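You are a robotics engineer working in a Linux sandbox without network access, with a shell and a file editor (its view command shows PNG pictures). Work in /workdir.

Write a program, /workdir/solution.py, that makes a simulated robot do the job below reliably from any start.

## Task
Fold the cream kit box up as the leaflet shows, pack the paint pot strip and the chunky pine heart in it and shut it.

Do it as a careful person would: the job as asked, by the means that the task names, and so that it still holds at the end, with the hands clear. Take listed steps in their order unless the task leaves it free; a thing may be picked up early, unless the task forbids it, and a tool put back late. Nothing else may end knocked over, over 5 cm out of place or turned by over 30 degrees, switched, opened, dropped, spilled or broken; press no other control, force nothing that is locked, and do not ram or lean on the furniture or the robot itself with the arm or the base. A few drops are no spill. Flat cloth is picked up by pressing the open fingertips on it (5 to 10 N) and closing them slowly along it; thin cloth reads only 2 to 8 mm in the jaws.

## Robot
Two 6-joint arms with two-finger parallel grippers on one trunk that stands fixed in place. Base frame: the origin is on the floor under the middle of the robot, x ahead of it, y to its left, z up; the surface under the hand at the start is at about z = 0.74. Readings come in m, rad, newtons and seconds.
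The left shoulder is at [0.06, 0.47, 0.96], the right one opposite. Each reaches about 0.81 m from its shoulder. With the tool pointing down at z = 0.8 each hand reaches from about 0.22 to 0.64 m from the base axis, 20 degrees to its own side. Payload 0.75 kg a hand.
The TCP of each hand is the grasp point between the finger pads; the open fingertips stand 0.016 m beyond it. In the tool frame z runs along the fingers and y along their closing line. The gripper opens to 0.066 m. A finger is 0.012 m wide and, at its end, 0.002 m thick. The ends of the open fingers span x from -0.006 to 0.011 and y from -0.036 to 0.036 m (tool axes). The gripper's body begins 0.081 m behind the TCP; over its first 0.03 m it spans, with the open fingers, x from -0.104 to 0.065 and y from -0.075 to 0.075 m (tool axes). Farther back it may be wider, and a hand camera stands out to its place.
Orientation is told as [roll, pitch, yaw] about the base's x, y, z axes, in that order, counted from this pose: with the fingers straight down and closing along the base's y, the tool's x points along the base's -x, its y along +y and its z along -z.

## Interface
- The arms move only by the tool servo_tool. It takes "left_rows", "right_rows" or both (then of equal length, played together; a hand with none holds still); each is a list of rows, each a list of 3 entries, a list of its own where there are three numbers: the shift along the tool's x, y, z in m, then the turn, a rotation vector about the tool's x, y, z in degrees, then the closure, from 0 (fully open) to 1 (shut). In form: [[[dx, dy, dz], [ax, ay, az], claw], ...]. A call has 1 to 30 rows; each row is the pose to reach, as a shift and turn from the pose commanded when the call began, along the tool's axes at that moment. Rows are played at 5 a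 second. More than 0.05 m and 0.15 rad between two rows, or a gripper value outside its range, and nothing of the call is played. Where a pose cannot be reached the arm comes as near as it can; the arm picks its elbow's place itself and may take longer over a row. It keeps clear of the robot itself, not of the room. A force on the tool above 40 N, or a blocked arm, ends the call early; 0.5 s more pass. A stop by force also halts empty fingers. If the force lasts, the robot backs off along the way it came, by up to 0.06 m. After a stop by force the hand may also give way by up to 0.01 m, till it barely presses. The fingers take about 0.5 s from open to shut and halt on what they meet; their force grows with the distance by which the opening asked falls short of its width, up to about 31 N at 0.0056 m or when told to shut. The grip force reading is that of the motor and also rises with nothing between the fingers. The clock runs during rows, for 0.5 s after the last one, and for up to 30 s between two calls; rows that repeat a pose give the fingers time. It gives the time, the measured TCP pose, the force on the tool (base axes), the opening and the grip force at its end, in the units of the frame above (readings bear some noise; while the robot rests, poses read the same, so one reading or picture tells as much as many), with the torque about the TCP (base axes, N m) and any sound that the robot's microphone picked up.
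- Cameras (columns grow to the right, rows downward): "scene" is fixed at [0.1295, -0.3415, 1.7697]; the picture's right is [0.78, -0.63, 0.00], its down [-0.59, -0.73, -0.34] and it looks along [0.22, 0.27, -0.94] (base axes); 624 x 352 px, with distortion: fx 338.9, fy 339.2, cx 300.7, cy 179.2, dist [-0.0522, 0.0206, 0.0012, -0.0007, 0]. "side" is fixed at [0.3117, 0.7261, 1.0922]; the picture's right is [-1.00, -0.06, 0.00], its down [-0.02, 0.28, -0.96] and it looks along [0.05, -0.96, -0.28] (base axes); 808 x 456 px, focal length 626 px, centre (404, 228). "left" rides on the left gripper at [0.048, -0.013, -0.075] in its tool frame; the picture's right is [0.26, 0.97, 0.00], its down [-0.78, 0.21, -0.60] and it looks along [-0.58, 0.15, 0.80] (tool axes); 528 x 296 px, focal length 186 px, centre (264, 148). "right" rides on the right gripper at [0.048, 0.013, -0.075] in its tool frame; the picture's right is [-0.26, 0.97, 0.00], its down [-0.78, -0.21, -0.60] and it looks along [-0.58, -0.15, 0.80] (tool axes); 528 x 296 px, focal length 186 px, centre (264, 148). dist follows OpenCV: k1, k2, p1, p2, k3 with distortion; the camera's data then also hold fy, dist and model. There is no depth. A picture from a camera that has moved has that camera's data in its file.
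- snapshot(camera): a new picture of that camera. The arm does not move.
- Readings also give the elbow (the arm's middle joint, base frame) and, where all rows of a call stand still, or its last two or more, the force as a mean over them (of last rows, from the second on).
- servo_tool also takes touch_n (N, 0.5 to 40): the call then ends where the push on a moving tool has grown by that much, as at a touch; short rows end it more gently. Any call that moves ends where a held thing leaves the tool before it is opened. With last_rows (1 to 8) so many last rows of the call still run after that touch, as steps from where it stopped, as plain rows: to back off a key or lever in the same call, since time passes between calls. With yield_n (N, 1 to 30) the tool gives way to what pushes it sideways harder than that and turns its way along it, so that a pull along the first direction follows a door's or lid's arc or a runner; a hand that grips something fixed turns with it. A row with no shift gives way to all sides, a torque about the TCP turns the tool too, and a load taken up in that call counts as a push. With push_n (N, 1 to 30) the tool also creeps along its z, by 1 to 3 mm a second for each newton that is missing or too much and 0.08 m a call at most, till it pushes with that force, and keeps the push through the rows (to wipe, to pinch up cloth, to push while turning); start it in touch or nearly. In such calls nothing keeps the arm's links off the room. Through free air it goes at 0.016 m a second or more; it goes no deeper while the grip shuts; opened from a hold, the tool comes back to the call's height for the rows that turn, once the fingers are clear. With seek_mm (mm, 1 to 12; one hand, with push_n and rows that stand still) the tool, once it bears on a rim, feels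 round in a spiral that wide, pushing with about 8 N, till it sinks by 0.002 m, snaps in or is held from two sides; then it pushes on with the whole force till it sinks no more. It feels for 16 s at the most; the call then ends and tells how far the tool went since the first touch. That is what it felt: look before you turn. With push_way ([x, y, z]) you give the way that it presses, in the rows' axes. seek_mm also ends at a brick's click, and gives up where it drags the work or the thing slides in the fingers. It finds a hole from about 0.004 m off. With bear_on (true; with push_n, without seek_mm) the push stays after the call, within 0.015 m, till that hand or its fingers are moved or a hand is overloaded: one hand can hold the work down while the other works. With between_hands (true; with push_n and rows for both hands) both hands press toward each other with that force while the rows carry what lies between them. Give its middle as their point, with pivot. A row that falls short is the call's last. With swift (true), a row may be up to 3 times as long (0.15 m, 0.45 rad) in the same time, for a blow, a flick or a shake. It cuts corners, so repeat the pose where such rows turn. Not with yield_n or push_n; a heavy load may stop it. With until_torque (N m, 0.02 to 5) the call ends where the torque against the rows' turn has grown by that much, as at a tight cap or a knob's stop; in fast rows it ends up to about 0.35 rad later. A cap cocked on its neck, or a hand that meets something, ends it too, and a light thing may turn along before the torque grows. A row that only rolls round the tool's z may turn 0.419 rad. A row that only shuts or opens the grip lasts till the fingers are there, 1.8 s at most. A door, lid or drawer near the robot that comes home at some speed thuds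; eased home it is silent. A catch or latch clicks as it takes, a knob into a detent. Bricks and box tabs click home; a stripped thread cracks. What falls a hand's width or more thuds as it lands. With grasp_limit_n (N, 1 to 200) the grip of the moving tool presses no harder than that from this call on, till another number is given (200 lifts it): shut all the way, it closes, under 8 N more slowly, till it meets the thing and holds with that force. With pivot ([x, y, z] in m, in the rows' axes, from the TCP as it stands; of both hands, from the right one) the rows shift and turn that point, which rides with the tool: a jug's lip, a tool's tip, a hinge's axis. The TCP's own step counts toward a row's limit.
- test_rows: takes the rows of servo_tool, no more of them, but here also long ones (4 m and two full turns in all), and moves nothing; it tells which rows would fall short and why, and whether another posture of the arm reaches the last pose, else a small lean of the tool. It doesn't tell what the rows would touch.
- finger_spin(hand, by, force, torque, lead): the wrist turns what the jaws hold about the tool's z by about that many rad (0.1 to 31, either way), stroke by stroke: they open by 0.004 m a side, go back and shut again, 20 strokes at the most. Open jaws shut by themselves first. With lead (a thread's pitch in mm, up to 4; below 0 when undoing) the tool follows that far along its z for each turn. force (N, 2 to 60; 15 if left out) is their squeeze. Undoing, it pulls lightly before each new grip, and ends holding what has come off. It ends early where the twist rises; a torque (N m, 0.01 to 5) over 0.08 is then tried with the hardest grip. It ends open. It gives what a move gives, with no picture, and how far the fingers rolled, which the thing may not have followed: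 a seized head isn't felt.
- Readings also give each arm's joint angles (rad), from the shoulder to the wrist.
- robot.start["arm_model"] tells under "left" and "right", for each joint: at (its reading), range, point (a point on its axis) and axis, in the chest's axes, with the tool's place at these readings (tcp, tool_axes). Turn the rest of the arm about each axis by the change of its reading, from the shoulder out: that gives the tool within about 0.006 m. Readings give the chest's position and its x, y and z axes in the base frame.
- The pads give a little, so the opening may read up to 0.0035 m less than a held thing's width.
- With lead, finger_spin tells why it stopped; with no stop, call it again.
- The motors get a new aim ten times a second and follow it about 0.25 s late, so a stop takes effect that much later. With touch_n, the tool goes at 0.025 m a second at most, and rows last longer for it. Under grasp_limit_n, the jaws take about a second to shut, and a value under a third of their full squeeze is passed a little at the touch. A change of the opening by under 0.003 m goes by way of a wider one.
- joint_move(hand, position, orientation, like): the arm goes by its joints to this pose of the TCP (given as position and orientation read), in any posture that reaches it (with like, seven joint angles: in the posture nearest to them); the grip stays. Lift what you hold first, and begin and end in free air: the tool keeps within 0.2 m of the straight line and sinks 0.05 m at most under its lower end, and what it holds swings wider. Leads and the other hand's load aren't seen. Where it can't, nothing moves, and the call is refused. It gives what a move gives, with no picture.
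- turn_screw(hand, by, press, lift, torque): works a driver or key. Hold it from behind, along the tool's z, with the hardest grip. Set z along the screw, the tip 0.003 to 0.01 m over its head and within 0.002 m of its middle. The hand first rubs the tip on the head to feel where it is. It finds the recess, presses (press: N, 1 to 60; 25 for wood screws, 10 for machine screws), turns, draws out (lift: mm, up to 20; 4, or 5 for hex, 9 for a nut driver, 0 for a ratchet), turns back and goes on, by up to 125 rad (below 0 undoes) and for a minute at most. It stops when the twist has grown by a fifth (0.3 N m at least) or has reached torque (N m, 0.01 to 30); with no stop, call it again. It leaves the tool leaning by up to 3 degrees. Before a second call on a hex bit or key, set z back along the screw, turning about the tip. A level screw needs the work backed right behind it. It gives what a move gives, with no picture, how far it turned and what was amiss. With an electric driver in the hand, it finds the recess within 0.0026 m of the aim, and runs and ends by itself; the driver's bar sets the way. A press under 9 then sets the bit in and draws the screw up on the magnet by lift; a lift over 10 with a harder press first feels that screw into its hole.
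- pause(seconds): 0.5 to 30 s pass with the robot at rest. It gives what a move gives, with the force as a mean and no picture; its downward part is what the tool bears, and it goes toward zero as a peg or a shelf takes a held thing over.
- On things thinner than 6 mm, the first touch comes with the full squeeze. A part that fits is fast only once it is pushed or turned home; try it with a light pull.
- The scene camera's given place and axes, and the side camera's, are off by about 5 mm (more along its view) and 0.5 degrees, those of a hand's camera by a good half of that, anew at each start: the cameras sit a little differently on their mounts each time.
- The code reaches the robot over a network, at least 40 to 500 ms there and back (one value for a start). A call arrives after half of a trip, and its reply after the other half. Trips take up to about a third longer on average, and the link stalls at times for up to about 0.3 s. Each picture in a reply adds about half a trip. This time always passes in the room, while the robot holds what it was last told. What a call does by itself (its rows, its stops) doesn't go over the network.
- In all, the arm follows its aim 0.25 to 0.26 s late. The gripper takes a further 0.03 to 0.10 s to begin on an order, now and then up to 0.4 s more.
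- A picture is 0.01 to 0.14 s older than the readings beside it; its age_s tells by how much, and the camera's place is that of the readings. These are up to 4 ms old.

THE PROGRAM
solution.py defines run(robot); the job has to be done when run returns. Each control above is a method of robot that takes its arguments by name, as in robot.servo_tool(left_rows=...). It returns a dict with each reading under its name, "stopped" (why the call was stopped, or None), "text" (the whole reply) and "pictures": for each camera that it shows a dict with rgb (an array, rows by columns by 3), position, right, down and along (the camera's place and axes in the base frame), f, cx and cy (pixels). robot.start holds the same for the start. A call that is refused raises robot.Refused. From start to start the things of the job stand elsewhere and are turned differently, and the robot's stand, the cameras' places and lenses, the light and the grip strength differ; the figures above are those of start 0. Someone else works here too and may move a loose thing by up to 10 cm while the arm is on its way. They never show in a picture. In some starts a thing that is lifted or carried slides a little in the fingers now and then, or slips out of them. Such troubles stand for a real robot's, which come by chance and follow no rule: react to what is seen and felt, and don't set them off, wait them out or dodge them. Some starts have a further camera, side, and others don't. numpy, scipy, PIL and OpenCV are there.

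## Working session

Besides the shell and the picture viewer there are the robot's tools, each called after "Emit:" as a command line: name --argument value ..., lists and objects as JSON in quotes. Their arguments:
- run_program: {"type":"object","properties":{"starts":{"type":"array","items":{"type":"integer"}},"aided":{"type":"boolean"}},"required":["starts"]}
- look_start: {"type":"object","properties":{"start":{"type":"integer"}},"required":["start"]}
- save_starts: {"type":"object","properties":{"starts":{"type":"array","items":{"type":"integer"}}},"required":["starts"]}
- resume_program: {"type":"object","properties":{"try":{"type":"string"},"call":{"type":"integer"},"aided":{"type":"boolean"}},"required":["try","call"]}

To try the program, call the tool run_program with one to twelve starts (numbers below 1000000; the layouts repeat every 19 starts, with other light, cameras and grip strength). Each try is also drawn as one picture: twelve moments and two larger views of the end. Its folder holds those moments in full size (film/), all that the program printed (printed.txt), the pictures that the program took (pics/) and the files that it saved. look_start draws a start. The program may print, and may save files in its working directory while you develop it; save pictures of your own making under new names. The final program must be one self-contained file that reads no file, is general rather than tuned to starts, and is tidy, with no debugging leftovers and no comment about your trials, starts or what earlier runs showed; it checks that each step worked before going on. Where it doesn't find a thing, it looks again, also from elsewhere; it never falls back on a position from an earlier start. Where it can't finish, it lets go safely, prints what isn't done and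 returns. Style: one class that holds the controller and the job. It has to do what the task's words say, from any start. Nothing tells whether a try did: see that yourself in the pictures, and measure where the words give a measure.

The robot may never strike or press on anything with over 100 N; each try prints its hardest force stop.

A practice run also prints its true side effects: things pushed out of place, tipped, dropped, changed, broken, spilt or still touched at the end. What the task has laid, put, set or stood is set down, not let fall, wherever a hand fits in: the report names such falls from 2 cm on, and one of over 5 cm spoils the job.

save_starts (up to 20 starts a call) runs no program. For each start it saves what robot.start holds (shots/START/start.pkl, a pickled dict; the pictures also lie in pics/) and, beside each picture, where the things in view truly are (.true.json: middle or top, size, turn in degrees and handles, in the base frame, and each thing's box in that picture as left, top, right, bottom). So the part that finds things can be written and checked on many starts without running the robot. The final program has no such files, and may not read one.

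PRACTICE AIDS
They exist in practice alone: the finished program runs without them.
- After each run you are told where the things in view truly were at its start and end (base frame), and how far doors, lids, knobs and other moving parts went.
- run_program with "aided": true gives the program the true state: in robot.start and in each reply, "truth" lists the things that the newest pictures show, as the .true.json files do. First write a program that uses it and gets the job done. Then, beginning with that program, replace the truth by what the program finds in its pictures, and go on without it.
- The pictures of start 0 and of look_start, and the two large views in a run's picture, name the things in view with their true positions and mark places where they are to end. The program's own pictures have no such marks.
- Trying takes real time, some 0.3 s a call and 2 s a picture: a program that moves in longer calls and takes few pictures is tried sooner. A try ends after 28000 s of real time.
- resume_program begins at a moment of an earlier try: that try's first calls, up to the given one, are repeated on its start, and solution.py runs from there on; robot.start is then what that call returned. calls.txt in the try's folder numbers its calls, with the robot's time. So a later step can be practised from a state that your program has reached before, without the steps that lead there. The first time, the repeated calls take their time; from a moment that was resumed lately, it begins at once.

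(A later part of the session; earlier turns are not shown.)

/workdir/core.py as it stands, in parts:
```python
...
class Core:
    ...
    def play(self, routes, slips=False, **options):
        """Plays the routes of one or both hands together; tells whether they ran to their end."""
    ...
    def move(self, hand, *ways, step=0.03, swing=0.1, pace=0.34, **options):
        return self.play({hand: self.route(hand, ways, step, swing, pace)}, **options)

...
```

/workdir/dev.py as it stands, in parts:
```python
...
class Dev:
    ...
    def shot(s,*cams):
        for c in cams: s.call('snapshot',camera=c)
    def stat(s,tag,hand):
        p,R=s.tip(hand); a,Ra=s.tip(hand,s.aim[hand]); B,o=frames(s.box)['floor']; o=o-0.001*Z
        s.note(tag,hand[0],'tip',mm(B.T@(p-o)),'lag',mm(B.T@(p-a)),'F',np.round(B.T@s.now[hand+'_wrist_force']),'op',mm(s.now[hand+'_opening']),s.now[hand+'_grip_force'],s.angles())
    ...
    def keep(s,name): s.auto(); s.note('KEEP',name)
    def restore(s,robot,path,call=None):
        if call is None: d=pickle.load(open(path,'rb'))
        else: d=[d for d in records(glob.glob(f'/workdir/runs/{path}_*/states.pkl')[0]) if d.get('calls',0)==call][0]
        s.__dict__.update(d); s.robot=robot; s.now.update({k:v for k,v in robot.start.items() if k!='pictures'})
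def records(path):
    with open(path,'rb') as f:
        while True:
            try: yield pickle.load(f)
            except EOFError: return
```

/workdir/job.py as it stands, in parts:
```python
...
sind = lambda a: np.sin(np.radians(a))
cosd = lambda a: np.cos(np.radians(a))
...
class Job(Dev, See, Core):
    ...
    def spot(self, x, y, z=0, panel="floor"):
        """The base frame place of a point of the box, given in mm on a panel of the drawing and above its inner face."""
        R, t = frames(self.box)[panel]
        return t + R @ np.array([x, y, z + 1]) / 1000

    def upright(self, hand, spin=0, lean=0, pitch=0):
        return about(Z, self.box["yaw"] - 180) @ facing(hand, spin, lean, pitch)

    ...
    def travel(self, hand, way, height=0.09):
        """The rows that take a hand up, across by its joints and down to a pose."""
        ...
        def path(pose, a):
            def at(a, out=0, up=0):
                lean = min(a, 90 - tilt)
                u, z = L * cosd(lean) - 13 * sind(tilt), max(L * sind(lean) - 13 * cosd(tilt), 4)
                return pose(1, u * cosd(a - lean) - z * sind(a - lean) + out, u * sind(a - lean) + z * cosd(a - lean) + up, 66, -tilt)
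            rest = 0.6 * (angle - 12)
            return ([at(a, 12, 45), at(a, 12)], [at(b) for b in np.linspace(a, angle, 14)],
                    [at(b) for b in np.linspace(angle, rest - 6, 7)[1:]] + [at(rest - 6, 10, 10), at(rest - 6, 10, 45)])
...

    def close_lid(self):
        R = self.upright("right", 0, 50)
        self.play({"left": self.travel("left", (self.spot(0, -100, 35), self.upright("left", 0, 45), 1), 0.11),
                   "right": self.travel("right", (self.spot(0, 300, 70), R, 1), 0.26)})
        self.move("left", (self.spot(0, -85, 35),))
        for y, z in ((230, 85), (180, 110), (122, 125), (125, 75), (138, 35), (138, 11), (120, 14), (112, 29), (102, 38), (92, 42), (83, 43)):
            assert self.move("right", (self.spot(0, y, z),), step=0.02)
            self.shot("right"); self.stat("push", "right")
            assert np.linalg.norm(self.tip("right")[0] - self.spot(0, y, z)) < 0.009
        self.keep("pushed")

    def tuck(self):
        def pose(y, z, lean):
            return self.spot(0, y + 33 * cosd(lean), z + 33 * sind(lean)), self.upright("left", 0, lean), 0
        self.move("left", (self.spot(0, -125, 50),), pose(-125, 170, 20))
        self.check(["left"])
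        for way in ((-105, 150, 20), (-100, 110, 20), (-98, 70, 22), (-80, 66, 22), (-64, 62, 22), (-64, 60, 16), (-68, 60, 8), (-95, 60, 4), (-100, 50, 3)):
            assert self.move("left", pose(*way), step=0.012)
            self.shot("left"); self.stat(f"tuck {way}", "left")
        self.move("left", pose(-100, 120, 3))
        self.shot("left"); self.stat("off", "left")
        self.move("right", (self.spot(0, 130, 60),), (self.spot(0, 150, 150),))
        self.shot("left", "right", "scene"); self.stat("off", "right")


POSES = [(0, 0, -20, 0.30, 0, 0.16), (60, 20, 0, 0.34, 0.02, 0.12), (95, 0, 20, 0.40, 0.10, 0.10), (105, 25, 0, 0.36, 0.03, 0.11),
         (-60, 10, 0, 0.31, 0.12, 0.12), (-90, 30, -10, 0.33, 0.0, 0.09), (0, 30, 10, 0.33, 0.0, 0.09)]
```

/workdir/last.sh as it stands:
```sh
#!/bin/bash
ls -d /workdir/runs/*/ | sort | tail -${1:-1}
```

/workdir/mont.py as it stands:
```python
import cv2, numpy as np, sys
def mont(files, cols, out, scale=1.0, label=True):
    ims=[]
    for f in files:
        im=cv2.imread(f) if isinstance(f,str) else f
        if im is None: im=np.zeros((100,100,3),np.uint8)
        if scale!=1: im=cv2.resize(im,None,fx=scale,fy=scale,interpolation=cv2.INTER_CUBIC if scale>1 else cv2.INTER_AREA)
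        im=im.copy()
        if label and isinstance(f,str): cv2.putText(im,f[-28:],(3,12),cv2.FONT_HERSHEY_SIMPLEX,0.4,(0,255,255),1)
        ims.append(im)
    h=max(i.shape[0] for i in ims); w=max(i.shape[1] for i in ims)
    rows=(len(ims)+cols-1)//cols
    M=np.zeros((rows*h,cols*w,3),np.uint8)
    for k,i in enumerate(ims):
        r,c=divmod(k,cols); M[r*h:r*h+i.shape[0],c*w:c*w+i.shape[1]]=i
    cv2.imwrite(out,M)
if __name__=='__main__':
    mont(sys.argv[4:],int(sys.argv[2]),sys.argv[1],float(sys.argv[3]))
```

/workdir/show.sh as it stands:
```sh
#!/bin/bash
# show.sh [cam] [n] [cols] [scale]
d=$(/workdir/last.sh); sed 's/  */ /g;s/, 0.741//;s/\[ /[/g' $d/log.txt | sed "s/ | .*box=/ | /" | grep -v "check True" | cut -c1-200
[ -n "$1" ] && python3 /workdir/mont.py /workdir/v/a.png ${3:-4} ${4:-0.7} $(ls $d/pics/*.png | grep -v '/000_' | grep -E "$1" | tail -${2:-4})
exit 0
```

Emit:
resume_program --try "069_start10" --call 448 --aided true

```text
start 10: the program ran to its end; ended at 999 s after 86 calls; force stops 0; side effects: kit box lid is still touched; picture: runs/070_start10/film.png
truly, at the start (base frame, m): cream kit box middle [0.382, -0.011, 0.741], turned -172.0 degrees; paint pot strip middle [0.355, 0.302, 0.752], turned -99.0 degrees; cream kit box inside top [0.382, -0.012, 0.742], turned -172.0 degrees; chunky pine heart middle [0.459, 0.251, 0.75], turned 147.0 degrees; cream kit box right side middle [0.28, -0.025, 0.741], turned to -0.0 degrees (shut 90.0, open 0.0); cream kit box back wall middle [0.396, -0.117, 0.741], turned to -0.0 degrees (shut 90.0, open 0.0); cream kit box right back ear middle [0.295, -0.13, 0.741], turned to 0.0 degrees (shut 90.0, open 0.0); cream kit box front wall middle [0.367, 0.095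, 0.741], turned to -0.0 degrees (shut 90.0, open 0.0); cream kit box inner wall middle [0.359, 0.152, 0.741], turned to -0.0 degrees (shut 90.0, open 0.0); cream kit box right front ear middle [0.266, 0.081, 0.741], turned to -0.0 degrees (shut 90.0, open 0.0); cream kit box left side middle [0.484, 0.003, 0.741], turned to -0.0 degrees (shut 90.0, open 0.0); cream kit box wall top middle [0.363, 0.124, 0.741], turned to -0.0 degrees (shut 90.0, open 0.0); cream kit box left back ear middle [0.498, -0.102, 0.741], turned to 0.0 degrees (shut 90.0, open 0.0); cream kit box left front ear middle [0.469, 0.109, 0.741], turned to -0.0 degrees (shut 90.0, open 0.0); cream kit box lid middle [0.41, -0.218, 0.741], turned to 0.0 degrees (shut 90.0, open 0.0); blue sock middle [0.549, 0.345, 0.744], its own corners (two of the hem, then the upper outer ends) [[0.408, 0.382, 0.745], [0.541, 0.279, 0.745], [0.701, 0.352, 0.746], [0.674, 0.402, 0.747]], the middle of its top edge [0.521, 0.35, 0.741], 100% lying open
truly, at the end (base frame, m): cream kit box middle [0.343, 0.026, 0.741], turned -179.0 degrees; paint pot strip middle [0.355, 0.302, 0.752], turned -99.0 degrees; cream kit box inside top [0.343, 0.025, 0.742], turned -179.0 degrees; chunky pine heart middle [0.459, 0.251, 0.75], turned 147.0 degrees; cream kit box lid flap middle [0.347, -0.114, 0.936], turned to 55.8 degrees (shut 90.0, open 0.0); cream kit box lid middle [0.347, -0.114, 0.845], turned to 43.9 degrees (shut 90.0, open 0.0); cream kit box wall top middle [0.341, 0.104, 0.794], turned to 89.8 degrees (shut 90.0, open 0.0); cream kit box left lid wing middle [0.42, -0.093, 0.853], turned to 86.0 degrees (shut 90.0, open 0.0); cream kit box right lid wing middle [0.272, -0.097, 0.853], turned to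 85.4 degrees (shut 90.0, open 0.0); cream kit box inner wall middle [0.341, 0.101, 0.768], turned to 89.4 degrees (shut 90.0, open 0.0); cream kit box front wall middle [0.341, 0.107, 0.768], turned to 89.5 degrees (shut 90.0, open 0.0); cream kit box left side middle [0.42, 0.028, 0.768], turned to 89.2 degrees (shut 90.0, open 0.0); cream kit box right side middle [0.266, 0.024, 0.768], turned to 89.2 degrees (shut 90.0, open 0.0); cream kit box back wall middle [0.346, -0.076, 0.756], turned to 34.2 degrees (shut 90.0, open 0.0); cream kit box left back ear middle [0.393, -0.051, 0.768], turned to 89.3 degrees (shut 90.0, open 0.0); cream kit box right back ear middle [0.297, -0.053, 0.768], turned to 89.0 degrees (shut 90.0, open 0.0)
truly, parts that move: cream kit box right side turns from 90 (shut) to 0 (open) degrees: -0 at the start, -0 to 89.4 on the way, 89.2 at the end; cream kit box back wall turns from 90 (shut) to 0 (open) degrees: -0 at the start, -1 to 77.9 on the way, 34.2 at the end; cream kit box right back ear turns from 90 (shut) to 0 (open) degrees: 0 at the start, 0 to 158.6 on the way, 89 at the end; cream kit box front wall turns from 90 (shut) to 0 (open) degrees: -0 at the start, -0 to 89.5 on the way, 89.5 at the end; cream kit box inner wall turns from 90 (shut) to 0 (open) degrees: -0 at the start, -0 to 89.4 on the way, 89.4 at the end; cream kit box right front ear turns from 90 (shut) to 0 (open) degrees: -0 at the start, -0 to 89.6 on the way, 89.6 at the end; cream kit box left side turns from 90 (shut) to 0 (open) degrees: -0 at the start, -0 to 89.4 on the way, 89.2 at the end; cream kit box wall top turns from 90 (shut) to 0 (open) degrees: -0 at the start, -0 to 90.5 on the way, 89.8 at the end
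```

```bash
cd /workdir; ./show.sh "right|scene|left" 12 4 0.7 | sed 's/Rs=89 Ls=89//;s/front=90 ridge=.. inner=..//;s/ [RL][f]=..//g' | grep -E "ear |free|push|tuck|off|REPLY|short|KEEP"| head -40
```

```text
[460 900] free r tip [-74.6 114.9 211.7] lag [-2. -0.7 -4.1] F [-1. 1. -1.] op 39.9 0.1  Rb=89 Lb=89  back=29 lid=41 Lw=86 flap=2 box=340,-20,182
[472 925] free r tip [74.1 113.7 214.6] lag [-0.8 -0.4 -1.2] F [-1. -0. -3.] op 39.8 0.0  Rb=89 Lb=89  back=30 lid=42 Rw=86 Lw=86 flap=2 box=341,-19,182
[483 947] free r tip [1.6 173.2 218. ] lag [1.2 -1.6 -0.8] F [2. 3. -1.] op 39.6 0.1  Rb=89 Lb=89  back=13 lid=39 Rw=86 Lw=86 flap=56 box=340,-19,182
[484 950] KEEP creased
[488 959] push r tip [0.7 230.3 86. ] lag [0.7 0.3 -1. ] F [-1. 1. -3.] op 0.1 25.9  Rb=89 Lb=89  back=13 lid=39 Rw=86 Lw=86 flap=56 box=340,-19,182
[490 961] push r tip [0.9 180.2 110.9] lag [0.9 0.2 -1.1] F [-1. 0. -3.] op 0.1 25.7  Rb=89 Lb=89  back=18 lid=45 Rw=86 Lw=86 flap=56 box=340,-19,182
[492 962] push r tip [2. 121.9 123.7] lag [2. -0.1 -3.3] F [3. 2. 2.] op 0.1 25.8  Rb=89 Lb=89  back=30 lid=62 Rw=86 Lw=86 flap=56 box=340,-17,182
[494 964] push r tip [0.5 126.8 73.4] lag [0.5 1.8 -3.6] F [-0. 1. 2.] op 0.1 25.9  Rb=89 Lb=89  back=24 lid=66 Rw=86 Lw=86 flap=56 box=340,-17,182
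[496 966] push r tip [1.3 139.1 34. ] lag [1.3 1.1 -3. ] F [-0. 0. 2.] op 0.1 26.4  Rb=89 Lb=89  back=21 lid=55 Rw=86 Lw=86 flap=56 box=340,-17,182
[498 968] push r tip [-0.2 138.9 11. ] lag [-0.2 0.9 -2. ] F [3. 1. 2.] op 0.1 26.1  Rb=89 Lb=89  back=22 lid=51 Rw=86 Lw=86 flap=56 box=340,-17,182
[500 970] push r tip [-0. 119.9 13.7] lag [-0. -0.1 -2.3] F [3. 1. 2.] op 0.1 25.8  Rb=89 Lb=89  back=26 lid=55 Rw=86 Lw=86 flap=56 box=341,-17,182
[502 971] push r tip [-0.9 113.1 29.3] lag [-0.9 1.1 -1.7] F [-0. 1. -2.] op 0.1 25.7  Rb=89 Lb=89  back=40 lid=46 Rw=86 Lw=86 flap=56 box=343,-18,182 tilt=2
[504 972] push r tip [-1.1 103.7 37.7] lag [-1.1 1.7 -2.3] F [-0. 1. -4.] op 0.1 26.2  Rb=89 Lb=89  back=54 lid=45 Rw=86 Lw=86 flap=56 box=343,-18,182 tilt=1
[506 974] push r tip [-2.4 95.7 41.3] lag [-2.4 3.7 -2.7] F [-0. 2. -4.] op 0.1 25.6  Rb=89 Lb=89  back=62 lid=46 Rw=86 Lw=86 flap=56 box=344,-18,182 tilt=2
[508 975] push r tip [-2.8 85.4 45. ] lag [-2.8 2.4 0. ] F [3. 4. 1.] op 0.1 26.1  Rb=89 Lb=89  back=78 lid=46 Rw=86 Lw=86 flap=56 box=345,-18,182 tilt=3
[508 975] KEEP pushed
[512 980] tuck (-105, 150, 20) l tip [-1.5 -74.2 161.6] lag [-1.5 -0.2 -1.7] F [-4. 5. 1.] op 66.2 0.2  Rb=89 Lb=89 front=90 ridge=90 back=36 lid=44 Rw=85 Lw=86 flap=56 box=343,24,182
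[514 982] tuck (-100, 110, 20) l tip [0.3 -70.3 119.4] lag [0.3 -1.3 -3.9] F [-1. 1. 2.] op 66.2 0.1  Rb=89 Lb=89  back=36 lid=44 Rw=85 Lw=86 flap=56 box=343,25,18
[516 984] tuck (-98, 70, 22) l tip [0.5 -70.5 81.6] lag [0.5 -3.1 -2.7] F [-1. 0. 1.] op 66.2 0.0  Rb=89 Lb=89  back=36 lid=44 Rw=85 Lw=86 flap=56 box=343,25,182
[518 986] tuck (-80, 66, 22) l tip [0.7 -51.2 78.1] lag [0.7 -1.8 -2.2] F [3. -3. 0.] op 66.2 0.1  Rb=89 Lb=89  back=36 lid=44 Rw=85 Lw=86 flap=56 box=343,25,182
[520 987] tuck (-64, 62, 22) l tip [-0.2 -35.2 73.7] lag [-0.2 -1.8 -2.7] F [3. -4. 0.] op 66.2 0.0  Rb=89 Lb=89  back=36 lid=44 Rw=85 flap=56 box=343,25,182
[522 989] tuck (-64, 60, 16) l tip [0.5 -33. 68.2] lag [0.5 -0.7 -2.8] F [3. -4. -0.] op 66.2 0.0  Rb=89 Lb=89  back=36 lid=44 Rw=85 flap=56 box=343,25,182
[524 990] tuck (-68, 60, 8) l tip [0.7 -35.8 64. ] lag [0.7 -0.4 -2.6] F [3. -3. 1.] op 66.2 0.0  Rb=89 Lb=89  back=36 lid=44 Rw=85 flap=56 box=343,25,182
[526 992] tuck (-95, 60, 4) l tip [0.9 -62.9 61.5] lag [0.9 -0.8 -2.8] F [-4. 4. -2.] op 66.2 0.1  Rb=89 Lb=89  back=36 lid=44 Rw=85 flap=56 box=343,25,182
[528 994] tuck (-100, 50, 3) l tip [-0.5 -67.8 51.9] lag [-0.5 -0.7 -1.8] F [-1. 1. 2.] op 66.2 0.0  Rb=89 Lb=89  back=36 lid=44 Rw=85 flap=56 box=343,25,182
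[530 995] off l tip [-0.7 -68. 122.3] lag [-0.7 -1. -1.5] F [1. 0. -4.] op 66.2 0.1  Rb=89 Lb=89  back=36 lid=44 Rw=85 Lw=86 flap=56 box=343,25,182
[534 998] off r tip [-0.1 148.3 150.4] lag [-0.1 -1.7 -1.6] F [0. 0. -2.] op 0.1 25.7  Rb=89 Lb=89  back=34 lid=44 Rw=85 Lw=86 flap=56 box=343,26,181
```

```bash
cd /workdir
python3 - <<'E'
s=open('job.py').read()
old=s[s.index('    def tuck(self):'):s.index('\n\nPOSES =')]
s=s.replace(old,'''    def tuck(self):
        def astride(y, z, gap, lean):
            return self.spot(0, y - gap / 2 * cosd(lean), z + gap / 2 * sind(lean)), self.upright("right", 0, lean), 1 - gap / 66
        poke = lambda y, z, lean: (self.spot(0, y, z), self.upright("left", 0, lean), 1)
        def step(hand, *ways, **k):
            assert self.move(hand, *ways, step=0.012, pace=0.12, slips=True, **k)
            self.shot(hand); self.stat("tuck", hand)
        step("left", poke(-82, 35, 45))
        step("right", astride(77, 48, 0, 55))
        step("right", astride(76, 30, 66, 55))
        step("right", astride(77, 31, 66, 42))
        step("left", poke(-118, 45, 40), poke(-120, 72, 25))
        step("left", poke(-90, 65, 30))
        step("left", poke(-64, 63, 45))
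        self.shot("right")
        step("right", astride(78, 34, 66, 29))
        step("left", poke(-100, 72, 45))
        step("right", astride(80, 36, 66, 16))
        step("left", poke(-90, 90, 35), poke(-58, 75, 30), poke(-58, 52, 30))
        step("right", astride(95, 50, 66, 20), astride(110, 130, 66, 20))
        step("left", poke(-58, 70, 30), poke(-80, 140, 30))
        self.robot.pause(seconds=5)
        self.shot("left", "right", "scene"); self.stat("off", "right")
''')
open('job.py','w').write(s)
E
cat > solution.py <<'E'
import sys; sys.path.insert(0,'/workdir')
from job import *
def run(robot):
    j=Job.__new__(Job); j.restore(robot,'070',508)
    j.tuck()
E
```

```text
(no output)
```

Emit:
resume_program --try "070_start10" --call 508 --aided true

```text
start 10: the program ran to its end; ended at 1012 s after 31 calls; force stops 0; side effects: kit box back is still touched; kit box front is still touched; kit box flap is still touched; picture: runs/071_start10/film.png
truly, at the start (base frame, m): cream kit box middle [0.382, -0.011, 0.741], turned -172.0 degrees; paint pot strip middle [0.355, 0.302, 0.752], turned -99.0 degrees; cream kit box inside top [0.382, -0.012, 0.742], turned -172.0 degrees; chunky pine heart middle [0.459, 0.251, 0.75], turned 147.0 degrees; cream kit box right side middle [0.28, -0.025, 0.741], turned to -0.0 degrees (shut 90.0, open 0.0); cream kit box back wall middle [0.396, -0.117, 0.741], turned to -0.0 degrees (shut 90.0, open 0.0); cream kit box right back ear middle [0.295, -0.13, 0.741], turned to 0.0 degrees (shut 90.0, open 0.0); cream kit box front wall middle [0.367, 0.095, 0.741], turned to -0.0 degrees (shut 90.0, open 0.0); cream kit box inner wall middle [0.359, 0.152, 0.741], turned to -0.0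 degrees (shut 90.0, open 0.0); cream kit box right front ear middle [0.266, 0.081, 0.741], turned to -0.0 degrees (shut 90.0, open 0.0); cream kit box left side middle [0.484, 0.003, 0.741], turned to -0.0 degrees (shut 90.0, open 0.0); cream kit box wall top middle [0.363, 0.124, 0.741], turned to -0.0 degrees (shut 90.0, open 0.0); cream kit box left back ear middle [0.498, -0.102, 0.741], turned to 0.0 degrees (shut 90.0, open 0.0); cream kit box left front ear middle [0.469, 0.109, 0.741], turned to -0.0 degrees (shut 90.0, open 0.0); cream kit box lid middle [0.41, -0.218, 0.741], turned to 0.0 degrees (shut 90.0, open 0.0); blue sock middle [0.549, 0.345, 0.744], its own corners (two of the hem, then the upper outer ends) [[0.408, 0.382, 0.745], [0.541, 0.279, 0.745], [0.701, 0.352, 0.746], [0.674, 0.402, 0.747]], the middle of its top edge [0.521, 0.35, 0.741], 100% lying open
truly, at the end (base frame, m): cream kit box middle [0.353, -0.008, 0.855], turned -176.0 degrees; paint pot strip middle [0.355, 0.302, 0.752], turned -99.0 degrees; cream kit box inside top [0.353, -0.009, 0.857], turned -176.0 degrees; chunky pine heart middle [0.459, 0.251, 0.75], turned 147.0 degrees; cream kit box wall top middle [0.351, 0.076, 0.895], turned to 89.4 degrees (shut 90.0, open 0.0); cream kit box front wall middle [0.349, 0.075, 0.869], turned to 90.5 degrees (shut 90.0, open 0.0); cream kit box back wall middle [0.361, -0.083, 0.893], turned to 90.7 degrees (shut 90.0, open 0.0); cream kit box left back ear middle [0.409, -0.074, 0.888], turned to 97.1 degrees (shut 90.0, open 0.0); cream kit box right back ear middle [0.313, -0.08, 0.897], turned to 97.0 degrees (shut 90.0, open 0.0); cream kit box left side middle [0.431, 0.001, 0.874], turned to 89.2 degrees (shut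 90.0, open 0.0); cream kit box right side middle [0.279, -0.009, 0.888], turned to 89.2 degrees (shut 90.0, open 0.0); cream kit box lid middle [0.364, -0.02, 0.968], turned to 40.3 degrees (shut 90.0, open 0.0); cream kit box lid flap middle [0.363, 0.059, 1.013], turned to 52.7 degrees (shut 90.0, open 0.0); cream kit box left lid wing middle [0.435, 0.0, 0.948], turned to 86.1 degrees (shut 90.0, open 0.0); cream kit box right lid wing middle [0.288, -0.009, 0.962], turned to 85.6 degrees (shut 90.0, open 0.0); kit box leaflet middle [0.683, -0.065, 0.873], turned -97.0 degrees
truly, parts that move: cream kit box right side turns from 90 (shut) to 0 (open) degrees: -0 at the start, -0 to 89.2 on the way, 89.2 at the end; cream kit box back wall turns from 90 (shut) to 0 (open) degrees: -0 at the start, -0 to 91.2 on the way, 90.7 at the end; cream kit box right back ear turns from 90 (shut) to 0 (open) degrees: 0 at the start, 0 to 116.7 on the way, 97 at the end; cream kit box front wall turns from 90 (shut) to 0 (open) degrees: -0 at the start, -0 to 90.5 on the way, 90.5 at the end; cream kit box inner wall turns from 90 (shut) to 0 (open) degrees: -0 at the start, -0 to 89.4 on the way, 89.4 at the end; cream kit box right front ear turns from 90 (shut) to 0 (open) degrees: -0 at the start, -0 to -0 on the way, -0 at the end; cream kit box left side turns from 90 (shut) to 0 (open) degrees: -0 at the start, -0 to 89.2 on the way, 89.2 at the end; cream kit box wall top turns from 90 (shut) to 0 (open) degrees: -0 at the start, -0 to 90.1 on the way, 89.4 at the end
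```

```bash
cd /workdir; ./show.sh "right|scene|left" 16 4 0.7 | sed 's/Rs=89 Ls=89//;s/front=90 ridge=.. inner=..//;s/ [RL][fb]=89//g' | head -40
```

```text
[510 976] tuck l tip [-3.3 -85.4 32.8] lag [-3.3 -3.4 -4.2] F [3. -4. 2.] op 0.0 26.1  front=90 ridge=90 back=78 lid=46 Rw=86 Lw=86 flap=56 box=345,-17,182 tilt=3
[512 978] tuck r tip [-1.1 81.4 46.4] lag [-1.1 4.4 -3.6] F [-2. 1. 1.] op 0.1 25.4  front=90 ridge=90 back=82 lid=46 Rw=86 Lw=86 flap=56 box=344,-19,181 tilt=5
[514 981] tuck r tip [-21.1 75.7 58.4] lag [-21.1 18.7 -0.6] F [1. 14. 2.] op 65.2 0.0  Rb=92 Lb=92 front=90 ridge=90 back=90 lid=38 Rw=86 Lw=86 flap=59 box=360,-10,185 tilt=20
[516 983] tuck r tip [-32.3 82. 54.3] lag [-32.3 29.5 -0.8] F [-1. 18. 4.] op 64.5 0.0  Rb=96 Lb=96 front=90 ridge=90 back=91 lid=40 Rw=86 Lw=86 flap=59 box=369,-7,188 tilt=16
[518 986] tuck l tip [-5.4 -128.2 68.9] lag [-5.4 -8.2 -5.1] F [-0. -4. -4.] op 0.0 25.5  Rb=95 Lb=95 front=90 ridge=90 back=91 lid=40 Rw=86 Lw=86 flap=59 box=347,27,183 tilt=2
[520 987] tuck l tip [-15.7 -113.8 55.4] lag [-15.7 -23.8 -11.6] F [3. -20. 1.] op 0.0 25.6  Rb=97 Lb=97 front=90 ridge=90 back=91 lid=40 Rw=86 Lw=86 flap=58 box=361,10,185 tilt=6
[522 989] tuck l tip [-25.1 -99.5 45. ] lag [-25.1 -35.5 -20. ] F [2. -23. -2.] op 0.0 25.7  Rb=111 Lb=111 front=90 ridge=90 back=91 lid=43 Rw=86 Lw=86 flap=54 box=373,-4,187 tilt=10
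[525 991] tuck r tip [-38.2 92.1 44.9] lag [-38.2 43. -7.1] F [2. 25. 3.] op 63.0 0.1  Rb=111 Lb=111 front=90 ridge=90 back=91 lid=43 Rw=86 Lw=86 flap=54 box=371,-3,187 tilt=5
[527 993] tuck l tip [-13. -117.6 63.5] lag [-13. -17.6 -10.5] F [-3. -9. -4.] op 0.0 25.9  Rb=111 Lb=111 front=90 ridge=90 back=91 lid=43 Rw=86 Lw=86 flap=54 box=354,19,184 tilt=5
[529 995] tuck r tip [-22.5 78.3 38.3] lag [-22.5 30. -8.7] F [3. 18. 2.] op 63.7 0.1  Rb=112 Lb=112 front=90 ridge=90 back=91 lid=43 Rw=86 Lw=86 flap=54 box=357,26,185 tilt=10
[531 998] tuck l tip [-40. -108.5 33.3] lag [-40. -50.5 -20.7] F [-2. -24. -2.] op 0.0 25.6  Rb=117 Lb=119 front=90 ridge=90 back=91 lid=39 Rw=86 Lw=86 flap=55 box=374,7,179 tilt=4
[533 1001] tuck r tip [-10. 88.3 143.5] lag [-10. 9.3 0.2] F [-0. 5. -0.] op 65.3 0.0  Rb=97 Lb=97 front=90 ridge=89 back=91 lid=35 Rw=86 Lw=86 flap=86 box=345,-38,181 tilt=44
[535 1004] tuck l tip [-9.9 -97.3 129.7] lag [-9.9 -17.3 -12.3] F [-1. -8. -4.] op 0.0 25.4  Rb=97 Lb=97 front=90 ridge=89 back=91 lid=41 Rw=86 Lw=86 flap=53 box=353,-8,184 tilt=11
[538 1004] off r tip [-19.1 96.2 147.9] lag [-19.1 17.2 4.7] F [-2. 8. 1.] op 64.3 0.0  Rb=97 Lb=97 front=90 ridge=89 back=91 lid=40 Rw=86 Lw=86 flap=53 box=353,-8,184 tilt=10
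```

```bash
cd /workdir; d=runs/071_start10; ls $d/pics | grep -v json | tail -20 | tr '\n' ' '; python3 mont.py v/a.png 4 0.75 $(ls $d/pics/*.png | grep -v '/000_' | tail -16 | head -4) $(ls $d/film/*.png | tail -4)
```

```text
579_right.png 581_left.png 583_right.png 585_right.png 587_right.png 589_left.png 591_left.png 593_left.png 594_right.png 596_right.png 598_left.png 600_right.png 602_left.png 604_right.png 606_left.png 608_left.png 609_right.png 610_scene.png 
```

View /workdir/v/a.png

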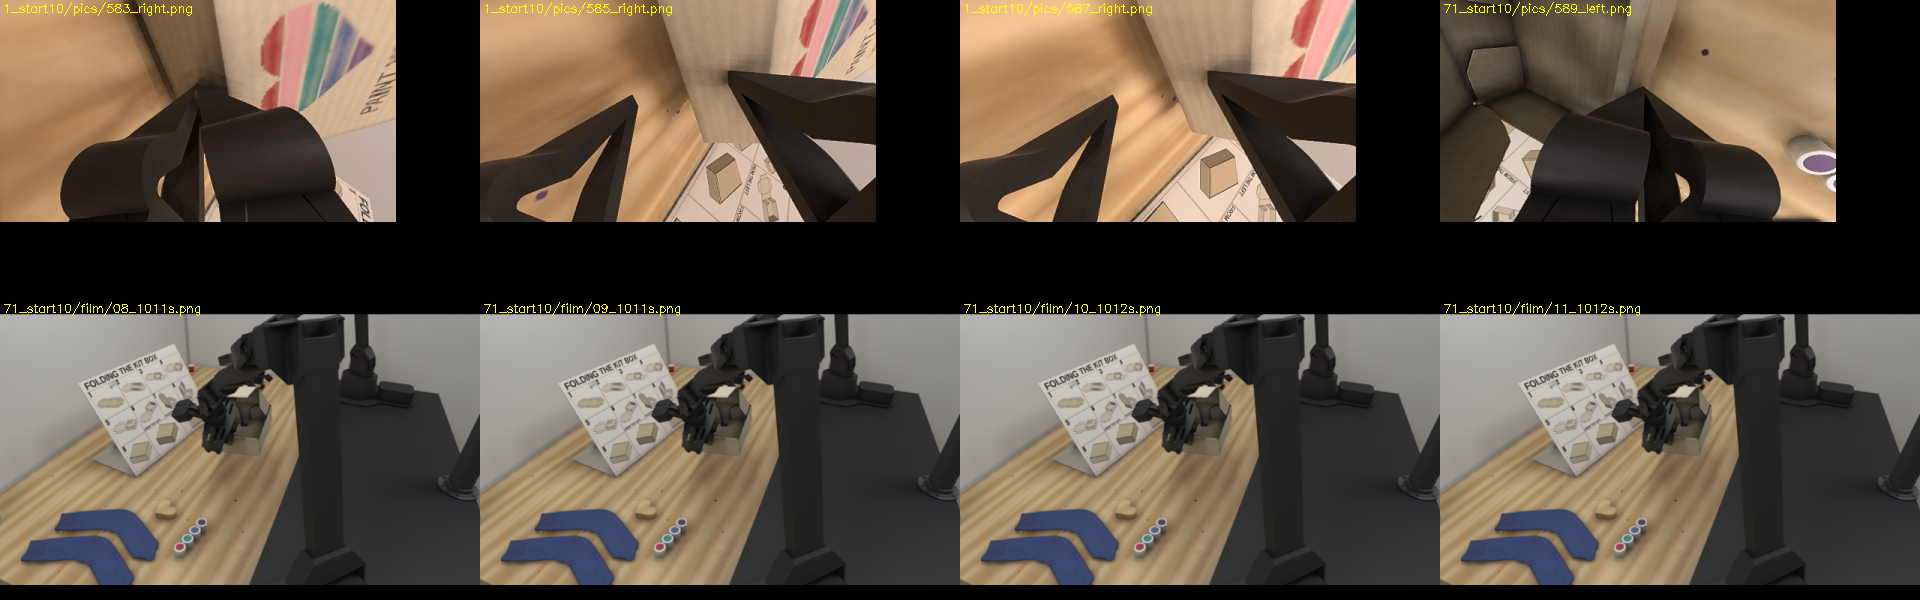

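```bash
cd /workdir
d=runs/071_start10; python3 - <<'E'
import cv2,numpy as np
a=[cv2.imread(f'/workdir/runs/071_start10/pics/{n}.png') for n in('581_left','589_left')]
a=[cv2.resize(np.uint8(255*(i[:200,:330]/255)**0.6),None,fx=2.6,fy=2.6,interpolation=cv2.INTER_CUBIC) for i in a]
cv2.imwrite('/workdir/v/a.png',np.hstack(a))
E
python3 - <<'E'
import sys; sys.path.insert(0,'/workdir')
from job import *
r=[r for r in records('/workdir/runs/071_start10/pics.pkl') if r['call']==518][0]
for t in r['now']['truth']:
    if 'wing' in t['name'] or t['name'].endswith(('side','lid','box','back wall','back ear')): print({k:v for k,v in t.items() if k not in('box','boxes')})
E
```

```text
{'name': 'cream kit box', 'centre': [0.347, 0.027, 0.785], 'size': [0.152, 0.161, 0.002], 'yaw': -177.0, 'tilt': 2, 'foot_top_z': [0.78, 0.789]}
{'name': 'cream kit box inside', 'top': [0.347, 0.025, 0.786], 'size': [0.126, 0.126], 'yaw': -177.0}
{'name': 'cream kit box back wall', 'centre': [0.351, -0.053, 0.814], 'moves': 'turns', 'axis': [-1.0, -0.05, -0.01], 'pivot': [0.351, -0.054, 0.787], 'now': 90.6, 'shut_open': [90.0, 0.0]}
{'name': 'cream kit box left back ear', 'centre': [0.399, -0.045, 0.814], 'handles': [[0.377, -0.044, 0.804]], 'moves': 'turns', 'axis': [0.0, -0.03, -1.0], 'pivot': [0.427, -0.046, 0.815], 'now': 95.4, 'shut_open': [90.0, 0.0]}
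{'name': 'cream kit box right back ear', 'centre': [0.303, -0.05, 0.813], 'handles': [[0.325, -0.047, 0.809]], 'moves': 'turns', 'axis': [-0.02, 0.03, 1.0], 'pivot': [0.274, -0.054, 0.813], 'now': 95.4, 'shut_open': [90.0, 0.0]}
{'name': 'cream kit box left side', 'centre': [0.423, 0.032, 0.812], 'moves': 'turns', 'axis': [0.05, -1.0, 0.03], 'pivot': [0.423, 0.031, 0.786], 'now': 89.2, 'shut_open': [90.0, 0.0]}
{'name': 'cream kit box right side', 'centre': [0.27, 0.023, 0.811], 'moves': 'turns', 'axis': [-0.05, 1.0, -0.03], 'pivot': [0.271, 0.023, 0.784], 'now': 89.2, 'shut_open': [90.0, 0.0]}
{'name': 'cream kit box lid', 'centre': [0.348, -0.001, 0.897], 'moves': 'turns', 'axis': [-1.0, -0.05, -0.01], 'pivot': [0.351, -0.052, 0.84], 'now': 39.7, 'shut_open': [90.0, 0.0]}
{'name': 'cream kit box left lid wing', 'centre': [0.42, 0.021, 0.886], 'handles': [[0.42, 0.042, 0.884]], 'moves': 'turns', 'axis': [-0.04, 0.67, 0.74], 'pivot': [0.42, 0.004, 0.897], 'now': 86.1, 'shut_open': [90.0, 0.0]}
{'name': 'cream kit box right lid wing', 'centre': [0.273, 0.013, 0.885], 'handles': [[0.271, 0.033, 0.883]], 'moves': 'turns', 'axis': [0.04, -0.67, -0.74], 'pivot': [0.275, -0.004, 0.896], 'now': 85.6, 'shut_open': [90.0, 0.0]}
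```

View /workdir/v/a.png

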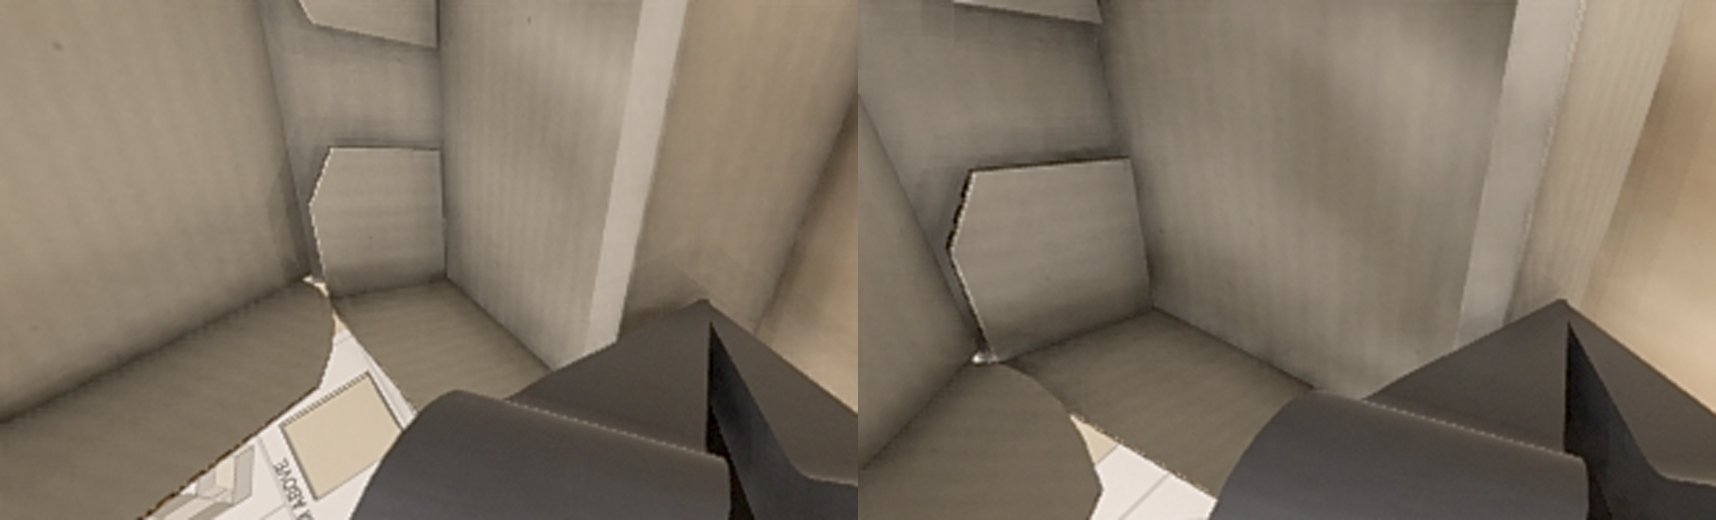

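```bash
cd /workdir; python3 - <<'E'
s=open('job.py').read()
old=s[s.index('    def close_lid(self):'):s.index('\n\nPOSES =')]
s=s.replace(old,'''    def close_lid(self):
        def astride(y, z, gap=0, lean=50):
            return self.spot(0, y + gap / 2 * cosd(lean), z - gap / 2 * sind(lean)), self.upright("right", 0, lean), 1 - gap / 66
        poke = lambda y, z, lean: (self.spot(0, y, z), self.upright("left", 0, lean), 1)

        def step(hand, *ways):
            assert self.move(hand, *ways, step=0.012, pace=0.12, slips=True)
            self.shot(hand); self.stat("tuck", hand)
            assert np.linalg.norm(self.tip(hand)[0] - ways[-1][0]) < 0.012
        self.play({"left": self.travel("left", poke(-100, 35, 45), 0.11), "right": self.travel("right", astride(300, 70), 0.26)})
        self.move("left", poke(-82, 35, 45))
        step("right", astride(230, 85), astride(180, 105), astride(135, 95), astride(135, 70))
        step("right", astride(140, 52), astride(125, 52))
        step("right", astride(110, 65, 10), astride(95, 73, 30))
        step("right", astride(76, 77, 50))
        step("right", astride(60, 78, 58))
        step("right", astride(48, 76, 66))
        step("right", astride(36, 74, 66, 41))
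        self.keep("astride")
        step("left", poke(-100, 35, 45), poke(-125, 50, 35), poke(-120, 81, 28))
        step("left", poke(-98, 81, 30), poke(-85, 70, 35))
        step("left", poke(-72, 64, 40), poke(-63, 62, 45))
        self.shot("right")
        step("right", astride(28, 62, 66, 30))
        step("left", poke(-100, 72, 45))
        step("right", astride(24, 52, 66, 20))
        step("left", poke(-90, 90, 35), poke(-58, 75, 30), poke(-58, 52, 30))
        step("right", astride(34, 65, 66, 20), astride(60, 140, 66, 20))
        step("left", poke(-58, 70, 30), poke(-80, 140, 30))
        self.robot.pause(seconds=5)
        self.shot("left", "right", "scene"); self.stat("off", "right")
''')
open('job.py','w').write(s)
E
cat > solution.py <<'E'
import sys; sys.path.insert(0,'/workdir')
from job import *
def run(robot):
    j=Job.__new__(Job); j.restore(robot,'070',484)
    j.close_lid()
E
```

```text
(no output)
```

Emit:
resume_program --try "070_start10" --call 484 --aided true

```text
start 10: the program crashed; ended at 983 s after 25 calls; force stops 0; side effects: kit box lid is still touched; kit box flap is still touched; picture: runs/072_start10/film.png
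truly, at the start (base frame, m): cream kit box middle [0.382, -0.011, 0.741], turned -172.0 degrees; paint pot strip middle [0.355, 0.302, 0.752], turned -99.0 degrees; cream kit box inside top [0.382, -0.012, 0.742], turned -172.0 degrees; chunky pine heart middle [0.459, 0.251, 0.75], turned 147.0 degrees; cream kit box right side middle [0.28, -0.025, 0.741], turned to -0.0 degrees (shut 90.0, open 0.0); cream kit box back wall middle [0.396, -0.117, 0.741], turned to -0.0 degrees (shut 90.0, open 0.0); cream kit box right back ear middle [0.295, -0.13, 0.741], turned to 0.0 degrees (shut 90.0, open 0.0); cream kit box front wall middle [0.367, 0.095, 0.741], turned to -0.0 degrees (shut 90.0, open 0.0); cream kit box inner wall middle [0.359, 0.152, 0.741], turned to -0.0 degrees (shut 90.0, open 0.0); cream kit box right front ear middle [0.266, 0.081, 0.741], turned to -0.0 degrees (shut 90.0, open 0.0); cream kit box left side middle [0.484, 0.003, 0.741], turned to -0.0 degrees (shut 90.0, open 0.0); cream kit box wall top middle [0.363, 0.124, 0.741], turned to -0.0 degrees (shut 90.0, open 0.0); cream kit box left back ear middle [0.498, -0.102, 0.741], turned to 0.0 degrees (shut 90.0, open 0.0); cream kit box left front ear middle [0.469, 0.109, 0.741], turned to -0.0 degrees (shut 90.0, open 0.0); cream kit box lid middle [0.41, -0.218, 0.741], turned to 0.0 degrees (shut 90.0, open 0.0); blue sock middle [0.549, 0.345, 0.744], its own corners (two of the hem, then the upper outer ends) [[0.408, 0.382, 0.745], [0.541, 0.279, 0.745], [0.701, 0.352, 0.746], [0.674, 0.402, 0.747]], the middle of its top edge [0.521, 0.35, 0.741], 100% lying open
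truly, at the end (base frame, m): cream kit box middle [0.343, -0.016, 0.741], turned -178.0 degrees; paint pot strip middle [0.355, 0.302, 0.752], turned -99.0 degrees; chunky pine heart middle [0.459, 0.251, 0.75], turned 147.0 degrees; cream kit box wall top middle [0.34, 0.062, 0.794], turned to 89.5 degrees (shut 90.0, open 0.0); cream kit box lid flap middle [0.341, 0.049, 0.802], turned to 103.8 degrees (shut 90.0, open 0.0); cream kit box back wall middle [0.346, -0.098, 0.768], turned to 86.8 degrees (shut 90.0, open 0.0); cream kit box front wall middle [0.34, 0.065, 0.768], turned to 89.5 degrees (shut 90.0, open 0.0); cream kit box lid middle [0.344, -0.024, 0.809], turned to 81.8 degrees (shut 90.0, open 0.0); cream kit box right back ear middle [0.298, -0.095, 0.768], turned to 89.4 degrees (shut 90.0, open 0.0); cream kit box left lid wing middle [0.416, -0.014, 0.789], turned to 87.7 degrees (shut 90.0, open 0.0); cream kit box right lid wing middle [0.27, -0.019, 0.789], turned to 87.7 degrees (shut 90.0, open 0.0); cream kit box left side middle [0.42, -0.013, 0.768], turned to 89.2 degrees (shut 90.0, open 0.0); cream kit box right side middle [0.267, -0.018, 0.768], turned to 89.2 degrees (shut 90.0, open 0.0); kit box leaflet middle [0.683, -0.065, 0.873], turned -97.0 degrees; blue sock middle [0.549, 0.345, 0.744], its own corners (two of the hem, then the upper outer ends) [[0.408, 0.382, 0.745], [0.541, 0.279, 0.745], [0.701, 0.352, 0.746], [0.674, 0.402, 0.747]], the middle of its top edge [0.521, 0.35, 0.741], 100% lying open; blue sock middle [0.549, 0.44, 0.744], its own corners (two of the hem, then the upper outer ends) [[0.408, 0.477, 0.745], [0.541, 0.374, 0.745], [0.701, 0.447, 0.746], [0.674, 0.497, 0.747]], the middle of its top edge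 [0.521, 0.445, 0.741], 100% lying open
truly, parts that move: cream kit box right side turns from 90 (shut) to 0 (open) degrees: -0 at the start, -0 to 89.2 on the way, 89.2 at the end; cream kit box back wall turns from 90 (shut) to 0 (open) degrees: -0 at the start, -0 to 90.1 on the way, 86.8 at the end; cream kit box right back ear turns from 90 (shut) to 0 (open) degrees: 0 at the start, 0 to 90.8 on the way, 89.4 at the end; cream kit box front wall turns from 90 (shut) to 0 (open) degrees: -0 at the start, -0 to 89.9 on the way, 89.5 at the end; cream kit box inner wall turns from 90 (shut) to 0 (open) degrees: -0 at the start, -0 to 89.7 on the way, 89.7 at the end; cream kit box right front ear turns from 90 (shut) to 0 (open) degrees: -0 at the start, -0 to -0 on the way, -0 at the end; cream kit box left side turns from 90 (shut) to 0 (open) degrees: -0 at the start, -0 to 89.2 on the way, 89.2 at the end; cream kit box wall top turns from 90 (shut) to 0 (open) degrees: -0 at the start, -0 to 90.1 on the way, 89.5 at the end
Traceback (most recent call last):
  File "solution.py", line 5, in run
    j.close_lid()
    ~~~~~~~~~~~^^
  File "/workdir/job.py", line 413, in close_lid
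    step("right", astride(28, 62, 66, 30))
    ~~~~^^^^^^^^^^^^^^^^^^^^^^^^^^^^^^^^^^
  File "/workdir/job.py", line 398, in step
    assert np.linalg.norm(self.tip(hand)[0] - ways[-1][0]) < 0.012
           ^^^^^^^^^^^^^^^^^^^^^^^^^^^^^^^^^^^^^^^^^^^^^^^^^^^^^^^
AssertionError
```

```bash
cd /workdir; ./show.sh "right|scene|left" 16 4 0.7 | sed 's/Rs=89 Ls=89//;s/front=90 ridge=.. inner=..//;s/ [RL][fb]=89//g' | head -40
```

```text
[488 962] tuck r tip [0.9 135.1 69. ] lag [0.9 0.1 -3. ] F [2. 1. 2.] op 0.2 25.8   back=25 lid=58 Rw=86 Lw=86 flap=56 box=340,-20,182
[490 964] tuck r tip [-0.6 126.6 51.4] lag [-0.6 1.6 -2.6] F [3. 2. 2.] op 0.2 26.4   back=28 lid=63 Rw=86 Lw=86 flap=56 box=340,-20,182
[492 966] tuck r tip [-2.6 106.7 61.7] lag [-2.6 2.1 -1.8] F [3. 4. 1.] op 29.9 0.2   back=56 lid=61 Rw=85 Lw=86 flap=56 box=341,-21,182 tilt=2
[494 968] tuck r tip [-1.7 94.4 56.8] lag [-1.7 2.3 -3.1] F [2. 4. 2.] op 50.0 0.0  Rb=91 Lb=91  back=73 lid=54 Rw=85 Lw=86 flap=56 box=341,-19,182 tilt=1
[496 970] tuck r tip [-2.6 81.5 55.2] lag [-2.6 2.8 -2.6] F [3. 4. 3.] op 57.8 0.0  Rb=90 Lb=91  back=81 lid=55 Rw=86 Lw=86 flap=56 box=342,-19,182
[498 972] tuck r tip [-2. 69.9 50.9] lag [-2. 0.6 -1.8] F [2. 3. 3.] op 65.7 0.1  Rb=90 Lb=90  back=85 lid=64 Rw=87 Lw=87 flap=56 box=341,-19,182
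[500 973] tuck r tip [-1. 59.7 53.8] lag [-1. -1.2 -0.6] F [-1. 0. -2.] op 65.7 0.2   back=86 lid=70 Rw=88 Lw=88 flap=56 box=341,-19,182
[500 973] KEEP astride
[502 976] tuck l tip [-0.7 -120.6 81.7] lag [-0.7 -0.6 -1.3] F [0. 0. -3.] op 0.0 25.5  front=90 ridge=90 back=86 lid=70 Rw=88 Lw=88 flap=56 box=341,-19,182
[504 978] tuck l tip [0.3 -86.4 68.2] lag [0.3 -1.4 -3.8] F [-0. -0. 1.] op 0.0 25.3  front=90 ridge=90 back=85 lid=70 Rw=87 Lw=87 flap=63 box=342,-18,182
[506 980] tuck l tip [-0.7 -66.9 58.7] lag [-0.7 -3.9 -5.3] F [0. -1. 1.] op 0.0 25.8  front=90 ridge=90 back=85 lid=69 Rw=87 Lw=87 flap=90 box=342,-18,181
[509 982] tuck r tip [-6.2 50.6 58.4] lag [-6.2 -6. 10.9] F [5. 6. 15.] op 66.1 0.4  front=90 ridge=90 back=87 lid=79 Rw=88 Lw=88 flap=106 box=344,-14,182
```

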